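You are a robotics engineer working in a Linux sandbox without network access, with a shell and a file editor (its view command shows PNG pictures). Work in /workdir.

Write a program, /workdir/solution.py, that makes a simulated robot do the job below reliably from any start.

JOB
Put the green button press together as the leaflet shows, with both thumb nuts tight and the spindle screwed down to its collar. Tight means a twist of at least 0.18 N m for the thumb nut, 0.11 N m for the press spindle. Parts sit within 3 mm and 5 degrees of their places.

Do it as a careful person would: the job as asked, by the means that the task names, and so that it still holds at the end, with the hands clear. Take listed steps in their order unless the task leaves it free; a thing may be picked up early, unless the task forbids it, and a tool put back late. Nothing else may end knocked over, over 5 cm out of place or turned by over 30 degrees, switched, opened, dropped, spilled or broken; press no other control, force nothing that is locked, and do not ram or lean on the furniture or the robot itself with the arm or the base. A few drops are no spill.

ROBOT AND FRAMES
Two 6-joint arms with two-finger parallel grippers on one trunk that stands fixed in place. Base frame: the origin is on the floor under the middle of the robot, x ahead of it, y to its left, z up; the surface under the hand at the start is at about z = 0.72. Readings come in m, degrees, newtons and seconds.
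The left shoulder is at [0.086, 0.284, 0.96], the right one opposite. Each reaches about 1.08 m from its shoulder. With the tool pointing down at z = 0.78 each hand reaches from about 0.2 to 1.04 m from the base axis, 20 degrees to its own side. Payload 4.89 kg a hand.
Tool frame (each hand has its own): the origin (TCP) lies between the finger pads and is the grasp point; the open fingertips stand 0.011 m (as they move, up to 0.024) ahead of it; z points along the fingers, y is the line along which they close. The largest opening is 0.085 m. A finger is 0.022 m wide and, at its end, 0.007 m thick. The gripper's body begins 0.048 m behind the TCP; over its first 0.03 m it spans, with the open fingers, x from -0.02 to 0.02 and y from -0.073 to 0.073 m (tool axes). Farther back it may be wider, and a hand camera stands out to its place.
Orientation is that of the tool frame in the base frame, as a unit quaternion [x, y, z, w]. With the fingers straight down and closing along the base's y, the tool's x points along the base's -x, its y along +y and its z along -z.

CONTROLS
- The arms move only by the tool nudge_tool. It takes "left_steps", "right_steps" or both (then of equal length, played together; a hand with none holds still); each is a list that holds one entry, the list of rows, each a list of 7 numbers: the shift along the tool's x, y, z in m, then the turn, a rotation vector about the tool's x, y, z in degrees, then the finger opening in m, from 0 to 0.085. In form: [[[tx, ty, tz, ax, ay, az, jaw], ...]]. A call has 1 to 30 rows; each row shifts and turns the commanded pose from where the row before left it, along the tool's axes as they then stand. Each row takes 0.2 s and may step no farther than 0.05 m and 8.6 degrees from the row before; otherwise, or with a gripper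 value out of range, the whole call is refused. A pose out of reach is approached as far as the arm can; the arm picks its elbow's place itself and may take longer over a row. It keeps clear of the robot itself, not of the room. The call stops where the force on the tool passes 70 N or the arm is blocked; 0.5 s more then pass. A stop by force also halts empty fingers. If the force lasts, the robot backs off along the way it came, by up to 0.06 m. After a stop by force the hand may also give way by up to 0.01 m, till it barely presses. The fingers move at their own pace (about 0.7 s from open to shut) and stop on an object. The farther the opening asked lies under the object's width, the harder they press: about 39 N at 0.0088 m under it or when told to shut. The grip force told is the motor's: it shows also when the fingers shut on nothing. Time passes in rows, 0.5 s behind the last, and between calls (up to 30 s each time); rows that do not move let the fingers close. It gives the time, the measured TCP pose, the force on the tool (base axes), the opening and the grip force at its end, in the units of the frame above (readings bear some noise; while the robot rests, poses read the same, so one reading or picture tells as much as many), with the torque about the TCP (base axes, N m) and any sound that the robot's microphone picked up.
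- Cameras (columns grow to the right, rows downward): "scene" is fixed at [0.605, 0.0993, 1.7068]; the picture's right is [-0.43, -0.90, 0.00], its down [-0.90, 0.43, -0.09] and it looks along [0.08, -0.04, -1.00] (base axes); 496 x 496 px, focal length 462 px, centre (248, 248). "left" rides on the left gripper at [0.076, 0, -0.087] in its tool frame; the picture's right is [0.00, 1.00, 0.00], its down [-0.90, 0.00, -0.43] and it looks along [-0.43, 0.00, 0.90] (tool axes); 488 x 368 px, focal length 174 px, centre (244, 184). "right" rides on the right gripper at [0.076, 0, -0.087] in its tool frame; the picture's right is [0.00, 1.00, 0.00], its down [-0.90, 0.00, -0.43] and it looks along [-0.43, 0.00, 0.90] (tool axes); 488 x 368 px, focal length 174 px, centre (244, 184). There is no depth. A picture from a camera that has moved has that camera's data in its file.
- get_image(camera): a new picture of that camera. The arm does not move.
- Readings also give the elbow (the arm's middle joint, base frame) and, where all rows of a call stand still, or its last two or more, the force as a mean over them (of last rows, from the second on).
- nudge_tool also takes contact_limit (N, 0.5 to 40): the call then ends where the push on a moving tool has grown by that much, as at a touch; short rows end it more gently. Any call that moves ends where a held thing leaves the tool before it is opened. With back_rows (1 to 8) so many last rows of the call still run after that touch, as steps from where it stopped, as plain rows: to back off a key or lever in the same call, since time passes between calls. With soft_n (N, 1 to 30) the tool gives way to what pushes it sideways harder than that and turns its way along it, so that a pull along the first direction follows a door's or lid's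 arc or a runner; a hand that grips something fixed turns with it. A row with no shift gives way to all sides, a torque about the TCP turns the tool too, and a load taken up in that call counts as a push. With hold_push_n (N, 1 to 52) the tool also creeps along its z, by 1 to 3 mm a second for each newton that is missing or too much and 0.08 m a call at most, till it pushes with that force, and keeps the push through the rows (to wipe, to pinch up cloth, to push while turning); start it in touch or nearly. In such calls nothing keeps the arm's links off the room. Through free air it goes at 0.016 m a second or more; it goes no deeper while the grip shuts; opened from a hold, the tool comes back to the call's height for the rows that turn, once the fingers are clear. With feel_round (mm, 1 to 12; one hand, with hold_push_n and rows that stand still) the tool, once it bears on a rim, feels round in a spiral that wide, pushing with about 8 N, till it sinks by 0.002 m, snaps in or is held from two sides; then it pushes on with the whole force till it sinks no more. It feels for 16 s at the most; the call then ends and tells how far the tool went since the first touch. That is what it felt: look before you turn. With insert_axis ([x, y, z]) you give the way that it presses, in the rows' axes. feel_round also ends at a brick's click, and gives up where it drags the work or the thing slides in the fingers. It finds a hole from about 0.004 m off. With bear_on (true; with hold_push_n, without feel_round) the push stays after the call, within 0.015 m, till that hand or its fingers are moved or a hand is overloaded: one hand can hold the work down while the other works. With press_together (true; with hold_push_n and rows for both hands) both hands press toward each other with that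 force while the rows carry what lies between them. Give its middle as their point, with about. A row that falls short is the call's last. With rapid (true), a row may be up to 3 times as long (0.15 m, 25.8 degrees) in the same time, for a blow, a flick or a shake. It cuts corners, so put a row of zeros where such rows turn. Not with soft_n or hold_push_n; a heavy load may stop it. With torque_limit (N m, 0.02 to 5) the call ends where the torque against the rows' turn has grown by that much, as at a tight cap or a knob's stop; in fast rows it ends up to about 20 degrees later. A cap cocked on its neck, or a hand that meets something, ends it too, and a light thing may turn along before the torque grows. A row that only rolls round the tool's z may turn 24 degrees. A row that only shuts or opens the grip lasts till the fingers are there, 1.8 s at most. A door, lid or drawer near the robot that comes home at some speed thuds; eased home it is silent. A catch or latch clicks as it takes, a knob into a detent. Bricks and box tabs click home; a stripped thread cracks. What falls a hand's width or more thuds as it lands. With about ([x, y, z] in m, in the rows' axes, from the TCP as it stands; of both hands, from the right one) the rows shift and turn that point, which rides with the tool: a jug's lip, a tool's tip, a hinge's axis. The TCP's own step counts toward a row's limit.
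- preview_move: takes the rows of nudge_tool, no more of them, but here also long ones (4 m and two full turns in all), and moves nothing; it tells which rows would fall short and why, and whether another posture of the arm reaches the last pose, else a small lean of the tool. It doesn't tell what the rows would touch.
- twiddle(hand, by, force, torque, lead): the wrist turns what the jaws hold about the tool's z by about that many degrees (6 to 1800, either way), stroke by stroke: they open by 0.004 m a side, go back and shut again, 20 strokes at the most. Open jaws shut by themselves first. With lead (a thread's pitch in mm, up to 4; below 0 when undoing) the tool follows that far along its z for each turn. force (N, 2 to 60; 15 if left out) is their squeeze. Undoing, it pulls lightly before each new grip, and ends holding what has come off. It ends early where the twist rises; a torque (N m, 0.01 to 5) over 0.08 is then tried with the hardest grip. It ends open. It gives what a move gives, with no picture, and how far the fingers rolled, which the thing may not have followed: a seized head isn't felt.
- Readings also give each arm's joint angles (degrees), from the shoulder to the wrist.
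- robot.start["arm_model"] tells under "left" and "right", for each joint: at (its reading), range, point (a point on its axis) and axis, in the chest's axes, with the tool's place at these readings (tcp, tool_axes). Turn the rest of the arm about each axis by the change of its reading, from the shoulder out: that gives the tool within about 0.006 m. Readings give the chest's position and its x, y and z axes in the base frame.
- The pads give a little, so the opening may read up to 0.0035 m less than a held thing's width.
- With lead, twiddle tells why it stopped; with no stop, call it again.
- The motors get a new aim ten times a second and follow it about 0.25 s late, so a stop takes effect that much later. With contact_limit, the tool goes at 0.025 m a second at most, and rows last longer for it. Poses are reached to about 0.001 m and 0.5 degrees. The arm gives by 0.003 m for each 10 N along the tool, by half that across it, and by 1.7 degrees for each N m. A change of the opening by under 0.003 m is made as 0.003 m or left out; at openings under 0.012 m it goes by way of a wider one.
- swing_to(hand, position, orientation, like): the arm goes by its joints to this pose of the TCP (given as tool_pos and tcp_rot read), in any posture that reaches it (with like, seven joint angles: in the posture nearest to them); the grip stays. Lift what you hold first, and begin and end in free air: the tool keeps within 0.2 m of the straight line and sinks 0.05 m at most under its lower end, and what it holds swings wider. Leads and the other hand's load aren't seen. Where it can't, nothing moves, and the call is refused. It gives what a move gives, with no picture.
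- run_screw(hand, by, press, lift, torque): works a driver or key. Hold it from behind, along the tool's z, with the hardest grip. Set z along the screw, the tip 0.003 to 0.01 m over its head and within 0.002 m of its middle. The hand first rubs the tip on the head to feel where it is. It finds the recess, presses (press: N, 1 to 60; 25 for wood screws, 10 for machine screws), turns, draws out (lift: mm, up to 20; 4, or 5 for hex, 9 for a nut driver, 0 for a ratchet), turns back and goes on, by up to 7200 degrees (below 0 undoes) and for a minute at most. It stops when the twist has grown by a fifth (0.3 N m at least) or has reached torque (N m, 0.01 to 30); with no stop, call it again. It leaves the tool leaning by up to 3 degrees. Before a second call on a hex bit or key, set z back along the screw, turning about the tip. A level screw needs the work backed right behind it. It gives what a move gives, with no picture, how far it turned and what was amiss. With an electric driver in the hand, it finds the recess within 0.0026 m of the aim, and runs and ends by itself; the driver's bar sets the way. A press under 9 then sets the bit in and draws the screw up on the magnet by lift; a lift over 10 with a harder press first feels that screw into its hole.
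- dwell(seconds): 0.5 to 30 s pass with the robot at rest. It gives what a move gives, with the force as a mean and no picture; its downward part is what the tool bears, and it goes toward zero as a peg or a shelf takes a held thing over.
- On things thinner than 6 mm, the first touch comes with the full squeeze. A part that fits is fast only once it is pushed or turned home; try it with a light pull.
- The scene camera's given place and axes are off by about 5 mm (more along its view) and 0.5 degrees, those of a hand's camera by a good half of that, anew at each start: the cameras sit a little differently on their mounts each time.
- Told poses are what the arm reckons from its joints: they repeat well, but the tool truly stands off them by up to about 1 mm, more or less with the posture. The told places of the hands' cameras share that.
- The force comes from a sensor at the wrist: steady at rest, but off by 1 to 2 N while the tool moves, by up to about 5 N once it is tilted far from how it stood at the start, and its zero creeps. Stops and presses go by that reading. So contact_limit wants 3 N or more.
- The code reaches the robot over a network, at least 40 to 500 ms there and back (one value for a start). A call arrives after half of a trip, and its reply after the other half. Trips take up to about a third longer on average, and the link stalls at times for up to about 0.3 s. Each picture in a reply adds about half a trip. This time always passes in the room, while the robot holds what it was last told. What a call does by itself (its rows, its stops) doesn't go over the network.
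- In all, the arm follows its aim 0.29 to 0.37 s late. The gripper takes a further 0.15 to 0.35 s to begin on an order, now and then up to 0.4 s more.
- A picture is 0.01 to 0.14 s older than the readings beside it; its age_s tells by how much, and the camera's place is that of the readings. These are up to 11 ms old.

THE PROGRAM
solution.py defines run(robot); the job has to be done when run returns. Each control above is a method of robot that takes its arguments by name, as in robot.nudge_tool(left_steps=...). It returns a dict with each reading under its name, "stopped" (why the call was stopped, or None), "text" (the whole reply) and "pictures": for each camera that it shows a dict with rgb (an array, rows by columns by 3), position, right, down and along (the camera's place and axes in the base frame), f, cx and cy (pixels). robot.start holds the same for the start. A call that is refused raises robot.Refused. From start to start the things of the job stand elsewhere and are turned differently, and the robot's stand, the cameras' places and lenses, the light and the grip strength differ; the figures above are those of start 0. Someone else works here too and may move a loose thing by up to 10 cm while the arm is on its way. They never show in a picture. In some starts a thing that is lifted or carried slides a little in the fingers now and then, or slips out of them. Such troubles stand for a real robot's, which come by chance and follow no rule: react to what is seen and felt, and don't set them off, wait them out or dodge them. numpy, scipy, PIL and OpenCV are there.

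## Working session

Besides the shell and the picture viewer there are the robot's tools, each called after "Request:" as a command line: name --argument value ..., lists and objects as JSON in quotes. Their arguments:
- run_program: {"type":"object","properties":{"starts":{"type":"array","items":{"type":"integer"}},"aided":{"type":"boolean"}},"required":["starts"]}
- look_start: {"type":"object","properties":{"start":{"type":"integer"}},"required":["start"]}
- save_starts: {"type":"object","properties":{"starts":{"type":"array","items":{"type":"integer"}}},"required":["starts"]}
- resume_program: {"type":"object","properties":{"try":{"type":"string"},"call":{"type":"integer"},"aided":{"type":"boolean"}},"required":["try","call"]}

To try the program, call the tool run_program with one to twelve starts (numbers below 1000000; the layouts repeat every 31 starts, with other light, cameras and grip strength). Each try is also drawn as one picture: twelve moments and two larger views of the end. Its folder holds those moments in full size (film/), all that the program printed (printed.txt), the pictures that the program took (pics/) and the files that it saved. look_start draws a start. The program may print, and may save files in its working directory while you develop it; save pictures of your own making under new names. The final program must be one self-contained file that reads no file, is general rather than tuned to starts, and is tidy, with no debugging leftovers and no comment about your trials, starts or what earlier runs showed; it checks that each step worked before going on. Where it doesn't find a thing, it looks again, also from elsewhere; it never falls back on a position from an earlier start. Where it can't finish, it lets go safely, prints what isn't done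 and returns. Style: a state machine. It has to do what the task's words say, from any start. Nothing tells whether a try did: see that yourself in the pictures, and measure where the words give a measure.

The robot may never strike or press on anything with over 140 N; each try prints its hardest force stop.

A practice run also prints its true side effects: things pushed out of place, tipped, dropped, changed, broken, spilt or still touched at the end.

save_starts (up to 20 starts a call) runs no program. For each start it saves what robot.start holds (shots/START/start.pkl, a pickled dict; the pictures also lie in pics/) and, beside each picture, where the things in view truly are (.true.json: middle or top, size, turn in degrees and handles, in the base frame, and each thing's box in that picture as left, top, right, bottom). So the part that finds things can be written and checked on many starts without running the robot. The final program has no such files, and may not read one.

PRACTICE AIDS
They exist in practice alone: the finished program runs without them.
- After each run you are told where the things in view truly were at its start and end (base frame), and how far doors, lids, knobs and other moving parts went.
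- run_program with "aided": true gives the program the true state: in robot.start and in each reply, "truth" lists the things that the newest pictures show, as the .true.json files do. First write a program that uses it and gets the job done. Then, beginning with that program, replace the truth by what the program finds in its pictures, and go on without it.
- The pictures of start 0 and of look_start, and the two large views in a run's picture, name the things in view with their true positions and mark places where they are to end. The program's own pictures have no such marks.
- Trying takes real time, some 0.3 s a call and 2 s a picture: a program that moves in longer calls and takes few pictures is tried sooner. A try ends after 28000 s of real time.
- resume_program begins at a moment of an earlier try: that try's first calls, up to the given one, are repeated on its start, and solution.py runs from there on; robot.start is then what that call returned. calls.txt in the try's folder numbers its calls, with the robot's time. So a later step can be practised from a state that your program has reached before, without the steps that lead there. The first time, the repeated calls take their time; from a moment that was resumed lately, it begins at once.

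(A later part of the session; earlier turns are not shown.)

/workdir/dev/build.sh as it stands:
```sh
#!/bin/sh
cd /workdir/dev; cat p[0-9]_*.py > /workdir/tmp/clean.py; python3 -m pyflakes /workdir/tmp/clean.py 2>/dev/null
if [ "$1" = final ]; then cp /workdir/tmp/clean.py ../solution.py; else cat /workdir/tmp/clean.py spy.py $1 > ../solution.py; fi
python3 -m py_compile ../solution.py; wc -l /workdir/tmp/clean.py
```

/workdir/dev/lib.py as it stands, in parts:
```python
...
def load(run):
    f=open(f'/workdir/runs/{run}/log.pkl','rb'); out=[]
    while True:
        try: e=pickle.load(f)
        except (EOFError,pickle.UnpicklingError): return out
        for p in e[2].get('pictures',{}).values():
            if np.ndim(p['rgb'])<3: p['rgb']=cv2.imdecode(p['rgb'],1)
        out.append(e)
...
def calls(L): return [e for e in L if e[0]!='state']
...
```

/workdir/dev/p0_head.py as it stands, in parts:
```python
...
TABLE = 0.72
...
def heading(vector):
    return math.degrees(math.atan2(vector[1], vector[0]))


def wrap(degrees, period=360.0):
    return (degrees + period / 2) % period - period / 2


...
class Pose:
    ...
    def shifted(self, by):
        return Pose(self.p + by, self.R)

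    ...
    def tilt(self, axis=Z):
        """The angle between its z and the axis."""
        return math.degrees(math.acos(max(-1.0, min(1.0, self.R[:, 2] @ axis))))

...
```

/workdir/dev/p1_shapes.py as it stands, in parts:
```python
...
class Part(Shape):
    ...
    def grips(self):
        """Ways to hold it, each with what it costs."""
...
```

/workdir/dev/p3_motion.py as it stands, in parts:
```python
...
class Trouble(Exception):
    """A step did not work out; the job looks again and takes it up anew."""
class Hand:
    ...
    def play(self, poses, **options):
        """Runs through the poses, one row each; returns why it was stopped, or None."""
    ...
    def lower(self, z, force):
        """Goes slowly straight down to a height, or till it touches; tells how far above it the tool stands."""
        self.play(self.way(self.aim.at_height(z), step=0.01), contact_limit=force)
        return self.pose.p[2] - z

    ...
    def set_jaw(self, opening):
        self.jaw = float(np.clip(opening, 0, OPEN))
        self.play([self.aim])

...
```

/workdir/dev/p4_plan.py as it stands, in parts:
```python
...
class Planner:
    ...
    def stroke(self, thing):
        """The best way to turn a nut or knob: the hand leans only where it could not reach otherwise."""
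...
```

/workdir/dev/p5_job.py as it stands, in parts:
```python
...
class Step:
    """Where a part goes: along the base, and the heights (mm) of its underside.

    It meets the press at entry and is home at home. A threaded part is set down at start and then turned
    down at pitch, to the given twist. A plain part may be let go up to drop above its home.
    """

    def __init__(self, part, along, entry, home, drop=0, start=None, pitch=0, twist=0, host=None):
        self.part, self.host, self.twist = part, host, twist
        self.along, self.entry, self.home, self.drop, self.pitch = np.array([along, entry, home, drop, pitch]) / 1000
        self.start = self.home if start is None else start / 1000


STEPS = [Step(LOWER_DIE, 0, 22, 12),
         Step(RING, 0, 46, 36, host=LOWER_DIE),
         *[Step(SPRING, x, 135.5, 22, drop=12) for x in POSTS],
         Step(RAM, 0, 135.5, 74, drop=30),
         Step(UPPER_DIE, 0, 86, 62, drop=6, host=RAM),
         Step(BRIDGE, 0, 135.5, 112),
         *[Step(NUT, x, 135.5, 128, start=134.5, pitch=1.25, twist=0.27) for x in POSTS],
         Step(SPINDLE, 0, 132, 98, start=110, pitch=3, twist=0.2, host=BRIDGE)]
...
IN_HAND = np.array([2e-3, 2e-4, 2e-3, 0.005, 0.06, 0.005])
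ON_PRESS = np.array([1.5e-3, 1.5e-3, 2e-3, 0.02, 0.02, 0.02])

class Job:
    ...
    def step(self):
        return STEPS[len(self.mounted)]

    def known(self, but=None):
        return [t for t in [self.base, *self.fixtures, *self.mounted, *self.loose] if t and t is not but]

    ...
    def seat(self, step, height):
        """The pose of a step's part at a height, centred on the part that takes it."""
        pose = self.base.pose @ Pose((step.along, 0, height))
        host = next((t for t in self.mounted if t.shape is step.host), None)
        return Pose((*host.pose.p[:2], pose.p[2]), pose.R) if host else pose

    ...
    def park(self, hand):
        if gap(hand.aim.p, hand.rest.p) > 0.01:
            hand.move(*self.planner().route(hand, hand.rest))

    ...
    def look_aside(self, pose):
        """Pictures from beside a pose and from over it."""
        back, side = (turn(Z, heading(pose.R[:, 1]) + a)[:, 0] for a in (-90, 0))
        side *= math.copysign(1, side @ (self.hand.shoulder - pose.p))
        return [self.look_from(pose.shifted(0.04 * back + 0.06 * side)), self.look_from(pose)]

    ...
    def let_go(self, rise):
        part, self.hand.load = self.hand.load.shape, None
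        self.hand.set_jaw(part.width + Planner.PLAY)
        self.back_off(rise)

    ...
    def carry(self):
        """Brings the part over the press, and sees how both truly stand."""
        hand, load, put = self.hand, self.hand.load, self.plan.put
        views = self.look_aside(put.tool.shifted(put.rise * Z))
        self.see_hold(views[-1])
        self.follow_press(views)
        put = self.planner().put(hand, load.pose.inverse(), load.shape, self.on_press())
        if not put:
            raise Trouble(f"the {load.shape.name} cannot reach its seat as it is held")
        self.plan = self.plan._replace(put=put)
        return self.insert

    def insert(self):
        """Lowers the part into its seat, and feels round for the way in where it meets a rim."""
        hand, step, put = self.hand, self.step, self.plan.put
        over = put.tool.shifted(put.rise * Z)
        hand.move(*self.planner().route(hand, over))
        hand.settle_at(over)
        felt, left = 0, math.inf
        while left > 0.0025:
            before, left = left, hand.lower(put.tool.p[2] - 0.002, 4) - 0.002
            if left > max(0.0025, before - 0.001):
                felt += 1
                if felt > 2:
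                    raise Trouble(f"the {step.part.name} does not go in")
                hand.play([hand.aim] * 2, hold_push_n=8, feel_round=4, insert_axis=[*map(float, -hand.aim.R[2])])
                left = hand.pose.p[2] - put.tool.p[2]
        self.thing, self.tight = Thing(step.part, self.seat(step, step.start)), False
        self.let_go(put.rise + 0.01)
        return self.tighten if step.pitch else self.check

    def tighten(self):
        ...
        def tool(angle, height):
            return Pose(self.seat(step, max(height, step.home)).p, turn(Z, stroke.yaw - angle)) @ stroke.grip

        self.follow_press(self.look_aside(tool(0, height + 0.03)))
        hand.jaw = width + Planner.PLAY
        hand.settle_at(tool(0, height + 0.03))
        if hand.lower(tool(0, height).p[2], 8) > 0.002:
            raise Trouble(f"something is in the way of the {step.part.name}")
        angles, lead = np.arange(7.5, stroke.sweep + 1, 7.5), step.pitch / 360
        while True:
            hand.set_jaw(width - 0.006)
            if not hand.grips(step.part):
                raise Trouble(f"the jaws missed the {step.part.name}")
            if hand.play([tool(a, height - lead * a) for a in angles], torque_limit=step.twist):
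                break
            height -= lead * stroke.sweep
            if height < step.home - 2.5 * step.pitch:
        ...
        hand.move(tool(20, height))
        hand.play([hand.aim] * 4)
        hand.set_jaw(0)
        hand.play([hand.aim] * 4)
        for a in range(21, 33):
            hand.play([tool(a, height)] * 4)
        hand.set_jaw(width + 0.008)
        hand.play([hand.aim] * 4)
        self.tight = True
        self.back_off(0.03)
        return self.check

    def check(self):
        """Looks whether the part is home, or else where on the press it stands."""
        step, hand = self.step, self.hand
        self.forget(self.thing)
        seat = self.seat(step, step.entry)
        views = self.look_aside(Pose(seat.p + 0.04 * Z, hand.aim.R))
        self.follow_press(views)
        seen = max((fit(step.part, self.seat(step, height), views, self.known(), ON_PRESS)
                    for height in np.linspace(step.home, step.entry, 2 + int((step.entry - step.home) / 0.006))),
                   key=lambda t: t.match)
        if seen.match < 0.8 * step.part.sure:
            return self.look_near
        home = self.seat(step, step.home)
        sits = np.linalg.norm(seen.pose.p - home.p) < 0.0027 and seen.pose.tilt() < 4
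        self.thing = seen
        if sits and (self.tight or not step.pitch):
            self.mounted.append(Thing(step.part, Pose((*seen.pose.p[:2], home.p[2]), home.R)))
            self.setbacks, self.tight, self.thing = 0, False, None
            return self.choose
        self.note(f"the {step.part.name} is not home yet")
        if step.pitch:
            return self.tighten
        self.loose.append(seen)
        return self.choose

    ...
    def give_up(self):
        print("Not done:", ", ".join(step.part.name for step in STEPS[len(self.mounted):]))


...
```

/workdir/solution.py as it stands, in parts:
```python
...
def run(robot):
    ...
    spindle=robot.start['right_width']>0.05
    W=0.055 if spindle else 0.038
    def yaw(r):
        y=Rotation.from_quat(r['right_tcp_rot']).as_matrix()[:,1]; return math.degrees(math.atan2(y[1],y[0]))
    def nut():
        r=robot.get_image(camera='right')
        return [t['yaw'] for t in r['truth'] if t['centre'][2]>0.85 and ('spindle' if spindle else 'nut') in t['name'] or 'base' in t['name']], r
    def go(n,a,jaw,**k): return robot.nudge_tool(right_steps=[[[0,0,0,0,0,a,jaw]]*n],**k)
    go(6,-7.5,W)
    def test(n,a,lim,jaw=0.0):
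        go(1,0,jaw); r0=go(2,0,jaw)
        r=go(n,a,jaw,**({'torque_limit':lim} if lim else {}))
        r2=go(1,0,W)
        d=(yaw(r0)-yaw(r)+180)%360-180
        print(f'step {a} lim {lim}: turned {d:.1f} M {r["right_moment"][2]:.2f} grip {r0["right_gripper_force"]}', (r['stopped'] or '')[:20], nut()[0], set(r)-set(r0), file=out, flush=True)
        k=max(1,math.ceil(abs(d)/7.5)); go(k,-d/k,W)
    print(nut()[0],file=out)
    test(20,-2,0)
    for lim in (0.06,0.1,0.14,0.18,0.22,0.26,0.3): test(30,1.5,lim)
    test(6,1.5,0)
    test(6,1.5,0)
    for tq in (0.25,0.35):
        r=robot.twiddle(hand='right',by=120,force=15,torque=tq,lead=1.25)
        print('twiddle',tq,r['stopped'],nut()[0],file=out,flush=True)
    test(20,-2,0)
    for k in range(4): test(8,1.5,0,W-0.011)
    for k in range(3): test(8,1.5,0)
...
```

Request:
resume_program --try "013_start2" --call 247 --aided true

```text
start 2: the program ran to its end; ended at 714 s after 114 calls; force stops 0; side effects: none; picture: runs/015_start2/film.png
truly, at the start (base frame, m): lower die middle [0.642, -0.076, 0.737], turned 123.0 degrees; die ring middle [0.746, -0.269, 0.731], turned 100.0 degrees; die spring middle [0.832, -0.129, 0.746], turned 54.0 degrees; die spring middle [0.648, 0.013, 0.746], turned 146.0 degrees; ram plate middle [0.714, 0.131, 0.726], turned -106.0 degrees; upper die middle [0.584, -0.228, 0.737], turned 112.0 degrees; press bridge middle [0.798, 0.15, 0.73], turned 94.0 degrees; thumb nut middle [0.847, -0.352, 0.727], turned 97.0 degrees; thumb nut middle [0.835, -0.065, 0.727], turned -148.0 degrees; press spindle middle [0.477, -0.248, 0.736], turned -78.0 degrees; large flower button middle [0.655, -0.469, 0.724], turned 106.0 degrees; large flower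 button middle [0.739, -0.471, 0.724], turned -125.0 degrees; spindle block middle [0.825, -0.205, 0.74], turned -90.0 degrees; large flower button middle [0.826, -0.47, 0.724], turned 4.0 degrees; press base middle [0.735, -0.075, 0.788], turned -90.0 degrees; brooch back middle [0.64, -0.59, 0.735], turned -95.0 degrees
truly, at the end (base frame, m): lower die middle [0.735, -0.075, 0.749], turned 138.0 degrees; die ring middle [0.736, -0.075, 0.767], turned 146.0 degrees; die spring middle [0.735, -0.135, 0.768], turned 35.0 degrees; die spring middle [0.735, -0.016, 0.768], turned 144.0 degrees; ram plate middle [0.736, -0.076, 0.8], turned -90.0 degrees; upper die middle [0.736, -0.076, 0.799], turned 160.0 degrees; press bridge middle [0.736, -0.076, 0.842], turned 90.0 degrees; thumb nut middle [0.847, -0.352, 0.727], turned 97.0 degrees; thumb nut middle [0.735, -0.135, 0.855], turned -94.0 degrees; press spindle middle [0.477, -0.248, 0.736], turned -78.0 degrees; press base middle [0.735, -0.075, 0.788], turned -90.0 degrees; spindle block middle [0.825, -0.205, 0.74], turned -90.0 degrees; press leaflet middle [1.016, -0.061, 0.853], turned -91.0 degrees; large flower button middle [0.739, -0.471, 0.724], turned -125.0 degrees; large flower button middle [0.655, -0.469, 0.724], turned 106.0 degrees; large flower button middle [0.826, -0.47, 0.724], turned 4.0 degrees
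```

Request:
resume_program --try "013_start2" --call 417 --aided true

```text
start 2: the program ran to its end; ended at 1143 s after 114 calls; force stops 0; side effects: none; picture: runs/016_start2/film.png
truly, at the start (base frame, m): lower die middle [0.642, -0.076, 0.737], turned 123.0 degrees; die ring middle [0.746, -0.269, 0.731], turned 100.0 degrees; die spring middle [0.832, -0.129, 0.746], turned 54.0 degrees; die spring middle [0.648, 0.013, 0.746], turned 146.0 degrees; ram plate middle [0.714, 0.131, 0.726], turned -106.0 degrees; upper die middle [0.584, -0.228, 0.737], turned 112.0 degrees; press bridge middle [0.798, 0.15, 0.73], turned 94.0 degrees; thumb nut middle [0.847, -0.352, 0.727], turned 97.0 degrees; thumb nut middle [0.835, -0.065, 0.727], turned -148.0 degrees; press spindle middle [0.477, -0.248, 0.736], turned -78.0 degrees; large flower button middle [0.655, -0.469, 0.724], turned 106.0 degrees; large flower button middle [0.739, -0.471, 0.724], turned -125.0 degrees; spindle block middle [0.825, -0.205, 0.74], turned -90.0 degrees; large flower button middle [0.826, -0.47, 0.724], turned 4.0 degrees; press base middle [0.735, -0.075, 0.788], turned -90.0 degrees; brooch back middle [0.64, -0.59, 0.735], turned -95.0 degrees
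truly, at the end (base frame, m): lower die middle [0.735, -0.075, 0.749], turned 138.0 degrees; die ring middle [0.736, -0.075, 0.767], turned 146.0 degrees; die spring middle [0.735, -0.135, 0.768], turned 35.0 degrees; die spring middle [0.735, -0.016, 0.768], turned 144.0 degrees; ram plate middle [0.736, -0.075, 0.8], turned -90.0 degrees; upper die middle [0.736, -0.076, 0.799], turned 160.0 degrees; press bridge middle [0.736, -0.076, 0.842], turned 90.0 degrees; thumb nut middle [0.735, -0.015, 0.855], turned -127.0 degrees; thumb nut middle [0.735, -0.135, 0.855], turned -96.0 degrees; press spindle middle [0.736, -0.076, 0.856], turned -164.0 degrees; press base middle [0.735, -0.075, 0.788], turned -90.0 degrees; spindle block middle [0.825, -0.205, 0.74], turned -90.0 degrees; press leaflet middle [1.016, -0.061, 0.853], turned -91.0 degrees; large flower button middle [0.739, -0.471, 0.724], turned -125.0 degrees; large flower button middle [0.655, -0.469, 0.724], turned 106.0 degrees; large flower button middle [0.826, -0.47, 0.724], turned 4.0 degrees
```

```bash
cd /workdir; cat runs/015_start2/out.txt | cut -c1-200; head -24 runs/016_start2/out.txt | cut -c1-200
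```

```text
[-95.0, -90.0]
step -2 lim 0: turned -39.9 M -0.03 grip 28.4  [-70.0, -90.0] set()
step 1.5 lim 0.06: turned 4.3 M -0.06 grip 29.0 stopped in row 4 (ri [-74.0, -90.0] {'stopped in row 4 (right hand)'}
step 1.5 lim 0.1: turned 8.2 M -0.03 grip 28.2 stopped in row 6 (ri [-83.0, -90.0] {'stopped in row 6 (right hand)'}
step 1.5 lim 0.14: turned 4.0 M -0.10 grip 29.1 stopped in row 4 (ri [-84.0, -90.0] {'stopped in row 4 (right hand)'}
step 1.5 lim 0.18: turned 7.3 M -0.10 grip 28.6 stopped in row 6 (ri [-87.0, -90.0] {'stopped in row 6 (right hand)'}
step 1.5 lim 0.22: turned 10.5 M -0.09 grip 29.1 stopped in row 8 (ri [-89.0, -90.0] {'stopped in row 8 (right hand)'}
step 1.5 lim 0.26: turned 13.4 M -0.22 grip 28.9 stopped in row 10 (r [-91.0, -90.0] {'stopped in row 10 (right hand)'}
step 1.5 lim 0.3: turned 14.7 M -0.18 grip 28.8 stopped in row 11 (r [-92.0, -90.0] {'stopped in row 11 (right hand)'}
step 1.5 lim 0: turned 9.2 M 0.10 grip 28.3  [-92.0, -90.0] set()
step 1.5 lim 0: turned 8.7 M 0.10 grip 29.0  [-92.0, -90.0] set()
twiddle 0.25 the twist at the wrist rose to the torque asked for [-95.0, -90.0]
twiddle 0.35 the twist at the wrist rose to the torque asked for [-98.0, -90.0]
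step -2 lim 0: turned -39.7 M -0.02 grip 28.7  [-62.0, -90.0] set()
step 1.5 lim 0: turned 11.9 M 0.07 grip 19.4  [-73.0, -90.0] set()
step 1.5 lim 0: turned 11.7 M 0.10 grip 19.2  [-83.0, -90.0] set()
step 1.5 lim 0: turned 11.8 M 0.02 grip 19.2  [-85.0, -90.0] set()
step 1.5 lim 0: turned 11.7 M 0.00 grip 19.1  [-86.0, -90.0] set()
step 1.5 lim 0: turned 12.1 M 0.13 grip 29.1  [-91.0, -90.0] set()
step 1.5 lim 0: turned 11.7 M 0.19 grip 29.0  [-94.0, -90.0] set()
step 1.5 lim 0: turned 11.8 M 0.17 grip 28.6  [-94.0, -90.0] set()
time_s: 645.6
left_tool_pos: [0.4205, 0.4506, 1.0196]
left_tcp_rot: [0.001, 1.0, -0.002, 0.001]
left_contact_force: [1.0, -0.7, 0.0]
left_mean force: [0.6, -0.73, -0.01]
left_moment: [0.08, 0.12, -0.01]
left_width: 0.0852
left_gripper_force: 0.0
left_joint angles: [-26.7, -19.8, 0.0, 124.2, 104.5, 89.7, -26.8]
left_elbow: [-0.0651, 0.3489, 1.3599]
right_tool_pos: [0.7352, -0.1352, 0.8771]
right_tcp_rot: [-0.304, 0.953, -0.001, -0.001]
right_contact_force: [-0.1, -1.1, 0.4]
right_mean force: [-0.1, -1.15, 0.49]
right_moment: [0.17, -0.04, -0.01]
right_width: 0.0444
right_gripper_force: 0.0
right_joint angles: [12.4, 39.1, 0.0, 76.6, 115.5, 90.1, -23.1]
right_elbow: [0.3199, -0.3559, 1.2899]
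chest position: [0.0001, -0.0001, 0.96]
chest axes: [[1.0, 0.0, 0.0], [0.0, 1.0, 0.0], [0.0, 0.0, 1.0]]
fingers rolled: 1.0
strokes: 2
stopped: the twist at the wrist rose to the torque asked for
[-161.0, -90.0]
step -2 lim 0: turned -39.8 M -0.01 grip 28.8  [-121.0, -90.0] set()
step 1.5 lim 0.06: turned 17.6 M -0.06 grip 28.8 stopped in row 13 (r [-139.0, -90.0] {'stopped in row 13 (right hand)'}
step 1.5 lim 0.1: turned 6.8 M -0.11 grip 28.8 stopped in row 6 (ri [-146.0, -90.0] {'stopped in row 6 (right hand)'}
step 1.5 lim 0.14: turned 5.2 M -0.12 grip 28.7 stopped in row 4 (ri [-151.0, -90.0] {'stopped in row 4 (right hand)'}
step 1.5 lim 0.18: turned 5.2 M -0.19 grip 28.2 stopped in row 4 (ri [-156.0, -90.0] {'stopped in row 4 (right hand)'}
step 1.5 lim 0.22: turned 8.8 M -0.14 grip 28.1 stopped in row 8 (ri [-164.0, -90.0] {'stopped in row 8 (right hand)'}
step 1.5 lim 0.26: turned 2.6 M -0.07 grip 28.1 stopped in row 3 (ri [-164.0, -90.0] {'stopped in row 3 (right hand)'}
step 1.5 lim 0.3: turned 2.7 M -0.18 grip 28.7 stopped in row 3 (ri [-164.0, -90.0] {'stopped in row 3 (right hand)'}
step 1.5 lim 0: turned 7.3 M 0.94 grip 28.0  [-164.0, -90.0] set()
step 1.5 lim 0: turned 7.3 M 0.92 grip 28.4  [-164.0, -90.0] set()
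twiddle 0.25 the twist at the wrist rose to the torque asked for [-162.0, -90.0]
twiddle 0.35 the twist at the wrist rose to the torque asked for [-162.0, -90.0]
step -2 lim 0: turned -39.7 M -0.05 grip 28.6  [-122.0, -90.0] set()
step 1.5 lim 0: turned 11.9 M 0.01 grip 18.4  [-134.0, -90.0] set()
step 1.5 lim 0: turned 11.4 M 0.09 grip 18.1  [-146.0, -90.0] set()
step 1.5 lim 0: turned 11.7 M 0.17 grip 18.6  [-155.0, -90.0] set()
step 1.5 lim 0: turned 11.1 M 0.29 grip 19.2  [-164.0, -90.0] set()
step 1.5 lim 0: turned 11.1 M 0.47 grip 28.7  [-164.0, -90.0] set()
step 1.5 lim 0: turned 11.4 M 0.42 grip 28.6  [-164.0, -90.0] set()
step 1.5 lim 0: turned 11.4 M 0.37 grip 28.5  [-164.0, -90.0] set()
time_s: 1074.2
left_tool_pos: [0.4205, 0.4505, 1.0196]
left_tcp_rot: [0.001, 1.0, -0.002, 0.001]
```

```bash
cd /workdir; python3 - <<'E'
s=open('solution.py').read()
i=s.index("    test(20,-2,0)\n")
s=s[:i].replace("go(6,-7.5,W)","go(12,-7.5,W)")+'''    for n,a in ((16,7.5),(30,3),(30,1.5),(8,15)):
        test(20,-2,0); test(6,-2,0)
        test(16,7.5,0.2); test(30,1.5,0.22)
        for k in range(3): test(n,a,0)
'''
s=s.replace("k=max(1,math.ceil(abs(d)/7.5))","k=max(1,math.ceil(abs(d)/20))")
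open('solution.py','w').write(s)
E
```

```text
(no output)
```

Request:
resume_program --try "013_start2" --call 247 --aided true

```text
start 2: the program ran to its end; ended at 797 s after 170 calls; force stops 0; side effects: none; picture: runs/017_start2/film.png
truly, at the start (base frame, m): lower die middle [0.642, -0.076, 0.737], turned 123.0 degrees; die ring middle [0.746, -0.269, 0.731], turned 100.0 degrees; die spring middle [0.832, -0.129, 0.746], turned 54.0 degrees; die spring middle [0.648, 0.013, 0.746], turned 146.0 degrees; ram plate middle [0.714, 0.131, 0.726], turned -106.0 degrees; upper die middle [0.584, -0.228, 0.737], turned 112.0 degrees; press bridge middle [0.798, 0.15, 0.73], turned 94.0 degrees; thumb nut middle [0.847, -0.352, 0.727], turned 97.0 degrees; thumb nut middle [0.835, -0.065, 0.727], turned -148.0 degrees; press spindle middle [0.477, -0.248, 0.736], turned -78.0 degrees; large flower button middle [0.655, -0.469, 0.724], turned 106.0 degrees; large flower button middle [0.739, -0.471, 0.724], turned -125.0 degrees; spindle block middle [0.825, -0.205, 0.74], turned -90.0 degrees; large flower button middle [0.826, -0.47, 0.724], turned 4.0 degrees; press base middle [0.735, -0.075, 0.788], turned -90.0 degrees; brooch back middle [0.64, -0.59, 0.735], turned -95.0 degrees
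truly, at the end (base frame, m): lower die middle [0.735, -0.075, 0.749], turned 138.0 degrees; die ring middle [0.736, -0.075, 0.767], turned 146.0 degrees; die spring middle [0.735, -0.135, 0.768], turned 35.0 degrees; die spring middle [0.735, -0.016, 0.768], turned 144.0 degrees; ram plate middle [0.736, -0.076, 0.8], turned -90.0 degrees; upper die middle [0.736, -0.076, 0.799], turned 160.0 degrees; press bridge middle [0.736, -0.076, 0.842], turned 90.0 degrees; thumb nut middle [0.847, -0.352, 0.727], turned 97.0 degrees; thumb nut middle [0.735, -0.135, 0.855], turned -100.0 degrees; press spindle middle [0.477, -0.248, 0.736], turned -78.0 degrees; press base middle [0.735, -0.075, 0.788], turned -90.0 degrees; spindle block middle [0.825, -0.205, 0.74], turned -90.0 degrees; press leaflet middle [1.016, -0.061, 0.853], turned -91.0 degrees; large flower button middle [0.739, -0.471, 0.724], turned -125.0 degrees; large flower button middle [0.655, -0.469, 0.724], turned 106.0 degrees; large flower button middle [0.826, -0.47, 0.724], turned 4.0 degrees
```

```bash
cd /workdir; cat runs/017_start2/out.txt | cut -c1-100; python3 - <<'E'
exec(open('/workdir/dev/lib.py').read())
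for s in (1,2,3,4,5,6,7,13):
    C=calls(load(f'013_start{s}'))
    keys=set()
    for n,kw,d in C: keys|={k[:14] for k in d}
    print(s,[max(d[h+'_gripper_force'] for n,kw,d in C) for h in ('left','right')],[k for k in keys if not k.startswith(('left_','right_','stopped in','chest'))])
E
```

```text
[-95.0, -90.0]
step -2 lim 0: turned -40.2 M -0.02 grip 29.1  [-55.0, -90.0] set()
step -2 lim 0: turned -11.9 M -0.03 grip 29.0  [-43.0, -90.0] set()
step 7.5 lim 0.2: turned 54.0 M -0.18 grip 28.6 stopped in row 8 (ri [-88.0, -90.0] {'stopped in row
step 1.5 lim 0.22: turned 2.7 M -0.03 grip 28.0 stopped in row 3 (ri [-92.0, -90.0] {'stopped in row
step 7.5 lim 0: turned 119.9 M 0.05 grip 29.4  [-99.0, -90.0] set()
step 7.5 lim 0: turned 119.6 M 0.09 grip 29.1  [-99.0, -90.0] set()
step 7.5 lim 0: turned 120.0 M 0.06 grip 28.5  [-100.0, -90.0] set()
step -2 lim 0: turned -39.7 M -0.12 grip 28.7  [-86.0, -90.0] set()
step -2 lim 0: turned -12.0 M -0.09 grip 28.3  [-80.0, -90.0] set()
step 7.5 lim 0.2: turned 10.4 M -0.13 grip 28.9 stopped in row 3 (ri [-86.0, -90.0] {'stopped in row
step 1.5 lim 0.22: turned 4.8 M -0.03 grip 28.4 stopped in row 4 (ri [-91.0, -90.0] {'stopped in row
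step 3 lim 0: turned 89.8 M 0.11 grip 28.7  [-99.0, -90.0] set()
step 3 lim 0: turned 89.9 M 0.10 grip 28.8  [-100.0, -90.0] set()
step 3 lim 0: turned 89.8 M 0.10 grip 29.0  [-100.0, -90.0] set()
step -2 lim 0: turned -39.9 M -0.10 grip 28.3  [-86.0, -90.0] set()
step -2 lim 0: turned -11.6 M -0.07 grip 28.5  [-80.0, -90.0] set()
step 7.5 lim 0.2: turned 10.2 M -0.15 grip 29.1 stopped in row 3 (ri [-86.0, -90.0] {'stopped in row
step 1.5 lim 0.22: turned 4.2 M -0.11 grip 28.7 stopped in row 4 (ri [-91.0, -90.0] {'stopped in row
step 1.5 lim 0: turned 44.6 M 0.32 grip 28.7  [-99.0, -90.0] set()
step 1.5 lim 0: turned 44.4 M 0.31 grip 29.1  [-100.0, -90.0] set()
step 1.5 lim 0: turned 44.5 M 0.33 grip 28.9  [-101.0, -90.0] set()
step -2 lim 0: turned -39.7 M -0.07 grip 28.3  [-86.0, -90.0] set()
step -2 lim 0: turned -11.8 M -0.07 grip 28.5  [-80.0, -90.0] set()
step 7.5 lim 0.2: turned 10.9 M -0.16 grip 28.7 stopped in row 3 (ri [-87.0, -90.0] {'stopped in row
step 1.5 lim 0.22: turned 3.0 M -0.07 grip 28.1 stopped in row 3 (ri [-90.0, -90.0] {'stopped in row
step 15 lim 0: turned 119.8 M 0.08 grip 28.8  [-99.0, -90.0] set()
step 15 lim 0: turned 119.9 M 0.09 grip 29.2  [-99.0, -90.0] set()
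step 15 lim 0: turned 119.8 M 0.10 grip 28.6  [-100.0, -90.0] set()
1 [41.5, 41.3] ['time_s', 'taken', 'arm_model', 'pictures', 'stopped', 'left joints al', 'right joints a', 'text']
2 [29.6, 29.5] ['time_s', 'taken', 'arm_model', 'pictures', 'stopped', 'left joints al', 'right joints a', 'text']
3 [32.4, 32.6] ['time_s', 'taken', 'the right tool', 'arm_model', 'pictures', 'stopped', 'left joints al', 'right joints a', 'the left tool ', 'text']
4 [36.6, 37.3] ['time_s', 'taken', 'arm_model', 'pictures', 'left hand out ', 'stopped', 'left joints al', 'right joints a', 'text']
5 [37.3, 37.3] ['time_s', 'taken', 'arm_model', 'pictures', 'stopped', 'left joints al', 'right joints a', 'text']
6 [31.5, 31.5] ['time_s', 'taken', 'arm_model', 'pictures', 'stopped', 'left joints al', 'right joints a', 'text']
7 [37.4, 37.3] ['time_s', 'taken', 'arm_model', 'pictures', 'stopped', 'left joints al', 'right joints a', 'text']
13 [36.5, 36.5] ['time_s', 'taken', 'arm_model', 'pictures', 'stopped', 'left joints al', 'right joints a', 'text']
```

```bash
cd /workdir
python3 - <<'E'
p='/workdir/dev/p5_job.py'; s=open(p).read()
def rep(a,b):
    global s
    assert s.count(a)==1,a
    s=s.replace(a,b)
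rep('''    down at pitch, to the given twist. A plain part may be let go up to drop above its home.
    """

    def __init__(self, part, along, entry, home, drop=0, start=None, pitch=0, twist=0, host=None):
        self.part, self.host, self.twist = part, host, twist
''','''    down at pitch till it takes the twist, and snug degrees more. A plain part may be let go up to drop
    above its home.
    """

    def __init__(self, part, along, entry, home, drop=0, start=None, pitch=0, twist=0, snug=0, host=None):
        self.part, self.host, self.twist, self.snug = part, host, twist, snug
''')
rep("pitch=1.25, twist=0.27)","pitch=1.25, twist=0.21, snug=45)")
rep("ON_PRESS = np.array([1.5e-3, 1.5e-3, 2e-3, 0.02, 0.02, 0.02])","ON_PRESS = np.array([1.5e-3, 1.5e-3, 2e-4, 0.02, 0.02, 0.02])")
i=s.index("        angles, lead = np.arange(7.5"); j=s.index("        self.tight = True")
s=s[:i]+'''        lead, slow = step.pitch / 360, False
        while height > step.home - 2.5 * step.pitch:
            hand.set_jaw(0)
            if not hand.grips(step.part):
                raise Trouble(f"the jaws missed the {step.part.name}")
            angles = np.arange(1.5, 46, 1.5) if slow else np.arange(7.5, stroke.sweep + 1, 7.5)
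            resists = hand.play([tool(a, height - lead * a) for a in angles], torque_limit=step.twist)
            turned = wrap(heading(tool(90, height).R[:, 1]) - heading(hand.aim.R[:, 1])) + 90
            height -= lead * turned
            if slow and resists:
                hand.play([tool(turned + a, height) for a in np.arange(1.5, step.snug + 1, 1.5)])
                break
            slow = bool(resists)
            hand.set_jaw(width + 0.008)
            hand.play([tool(a, height) for a in np.linspace(turned, 0, 2 + int(abs(turned) / 7.5))[1:]])
        else:
            raise Trouble(f"the {step.part.name} does not get tight")
        hand.set_jaw(width + 0.008)
'''+s[j:]
rep('''        seen = max((fit(step.part, self.seat(step, height), views, self.known(), ON_PRESS)
                    for height in np.linspace(step.home, step.entry, 2 + int((step.entry - step.home) / 0.006))),
                   key=lambda t: t.match)
''','''        fits = [fit(step.part, self.seat(step, height), views, self.known(), ON_PRESS)
                for height in np.arange(step.home, step.entry + 0.002, 0.004)]
        seen = max(fits, key=lambda t: t.match + 0.1 * (t is fits[0]))
''')
rep('''        views = self.look_aside(put.tool.shifted(put.rise * Z))
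''','''        views = self.look_aside(upright(put.tool, 40).shifted(put.rise * Z))
''')
rep('''        views = self.look_aside(Pose(seat.p + 0.04 * Z, hand.aim.R))
''','''        views = self.look_aside(upright(Pose(seat.p + 0.04 * Z, hand.aim.R), 40))
''')
rep('''        felt, left = 0, math.inf
        while left > 0.0025:
            before, left = left, hand.lower(put.tool.p[2] - 0.002, 4) - 0.002
            if left > max(0.0025, before - 0.001):
''','''        felt, left, enough = 0, math.inf, np.clip((step.entry - step.start - step.drop) / 2, 0.0025, 0.006)
        while left > enough:
            before, left = left, hand.lower(put.tool.p[2] - 0.002, 4) - 0.002
            if left > max(enough, before - 0.001):
''')
rep('''        print("Not done:", ", ".join(step.part.name for step in STEPS[len(self.mounted):]))
''','''        """Sets down what is held, and leaves the hands clear."""
        print("Not done:", ", ".join(step.part.name for step in STEPS[len(self.mounted):]))
        hand = self.hand
        if hand.load:
            hand.lower(TABLE, 5)
            self.let_go(0.06)
        for hand in self.hands:
            self.park(hand)
''')
open(p,'w').write(s)
p='/workdir/dev/p0_head.py'; s=open(p).read()
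s=s.rstrip('\n')+'''


def upright(tool, most):
    """The tool's pose, righted till it leans by no more than most."""
    back = Rotation.align_vectors([-Z], [tool.R[:, 2]])[0].as_rotvec()
    return Pose(tool.p, Rotation.from_rotvec(back * (1 - most / max(most, tool.tilt(-Z)))).as_matrix() @ tool.R)

'''
open(p,'w').write(s)
E
cat tmp/a8.py; python3 - <<'E'
exec(open('/workdir/dev/lib.py').read())
for s in (1,2,5,6,7,13):
    L=load(f'013_start{s}'); C=calls(L)
    for a,b,d in L:
        if a=='state' and b=='insert' and d['mounted']==9:
            r=C[d['n']][2]; h=C[d['n']][1]['camera']; R=Rotation.from_quat(r[h+'_tcp_rot']).as_matrix(); print(s,h,'z',R[:,2],'x',R[:,0])
E
```

```text
exec(open('/workdir/dev/lib.py').read())
ST=[(LOWER_DIE,0,12,22,0),(RING,0,36,46,0),(SPRING,-60,22,135.5,12),(SPRING,60,22,135.5,12),(RAM,0,74,135.5,30),(UPPER_DIE,0,62,86,6),(BRIDGE,0,112,135.5,0),(NUT,-60,134.5,135.5,0),(NUT,60,134.5,135.5,0),(SPINDLE,0,110,132,0)]
SH={s.name:s for s in (BASE,BLOCK,LOWER_DIE,RING,SPRING,RAM,UPPER_DIE,BRIDGE,NUT,SPINDLE)}
rd=pickle.load(open('/workdir/shots/0/start.pkl','rb'))
H=[Hand(None,rd,s) for s in ('left','right')]
rng=np.random.default_rng(0)
for s in map(int,sys.argv[1:]):
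    T=truth_of(s); things=[]
    for t in T:
        if t['name'] in SH:
            sh=SH[t['name']]; yaw=rng.uniform(0,360) if sh is SPINDLE else t['yaw']
            things.append(Thing(sh,Pose((*t['centre'][:2],TABLE),turn(Z,yaw))@sh.rests[0]))
    if not any(t.shape is BASE for t in things):
        things.append(Thing(BASE,Pose({9:(.835,-.075,.72),20:(.785,.025,.72),21:(.835,.025,.72),28:(.935,.025,.72)}.get(s,(.8,0,.72)),turn(Z,90))))
    b=[t for t in things if t.shape is BASE][0]
    F=Pose(b.pose.p,turn(Z,wrap(heading(b.pose.R[:,1]),180)))
    things.append(Thing(LEAFLET,F@Pose((0.16 if s==28 else 0.195,0.02,0))@LEAFLET.rests[0]))
    done=[]; out=f'{s:2d} '; t0=time.time()
    for part,x,home,entry,drop in ST:
        place=Place(b.pose@Pose((x/1000,0,home/1000)),(entry-home)/1000+0.008,drop/1000)
        c=[t for t in things if t.shape is part and t not in done]
        if not c: out+=' [none]'; th=Thing(part,place.pose); things.append(th); done.append(th); continue
        th=c[0]; P=Planner(H,[t for t in things if t is not th])
        tr=P.transfer(th,place)
        if not tr:
            fp=P.free_place(part,part.rests[0],F@Pose((-0.18,0,0),turn(Z,90)))
            tr=P.transfer(th,fp); out+=' VIA' if tr else ' FAIL'
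            if tr: th.pose=fp.pose; tr=P.transfer(th,place)
        tl=lambda r:round(math.degrees(math.acos(min(1,-r.tool.R[2,2]))))
        out+=f" {tr.hand.side[0]}{tl(tr.pick)}/{tl(tr.put)}:{tr.cost:.1f}"+('s' if tr.pick.opening>part.width+0.014 else '') if tr else ' FAIL2'
        th.pose=place.pose; done.append(th)
        if part in (NUT,SPINDLE):
            st=P.stroke(th); out+=f"({st.hand.side[0]}{round(math.degrees(math.acos(min(1,-st.grip.R[2,2]))))},{st.sweep})" if st else '(FAIL)'
    print(out,round(time.time()-t0),flush=True)
1 left z [ 0.55 -0.32 -0.77] x [-0.66  0.39 -0.64]
2 right z [ 0.51  0.14 -0.85] x [-0.82 -0.22 -0.53]
5 right z [ 0.55  0.31 -0.77] x [-0.67 -0.38 -0.64]
6 right z [ 0.56  0.32 -0.76] x [-0.66 -0.39 -0.65]
7 left z [ 0.62 -0.17 -0.76] x [-0.74  0.19 -0.65]
13 right z [ 0.66  0.38 -0.64] x [-0.56 -0.32 -0.77]
```

```bash
cd /workdir; dev/build.sh
```

```text
1247 /workdir/tmp/clean.py
```

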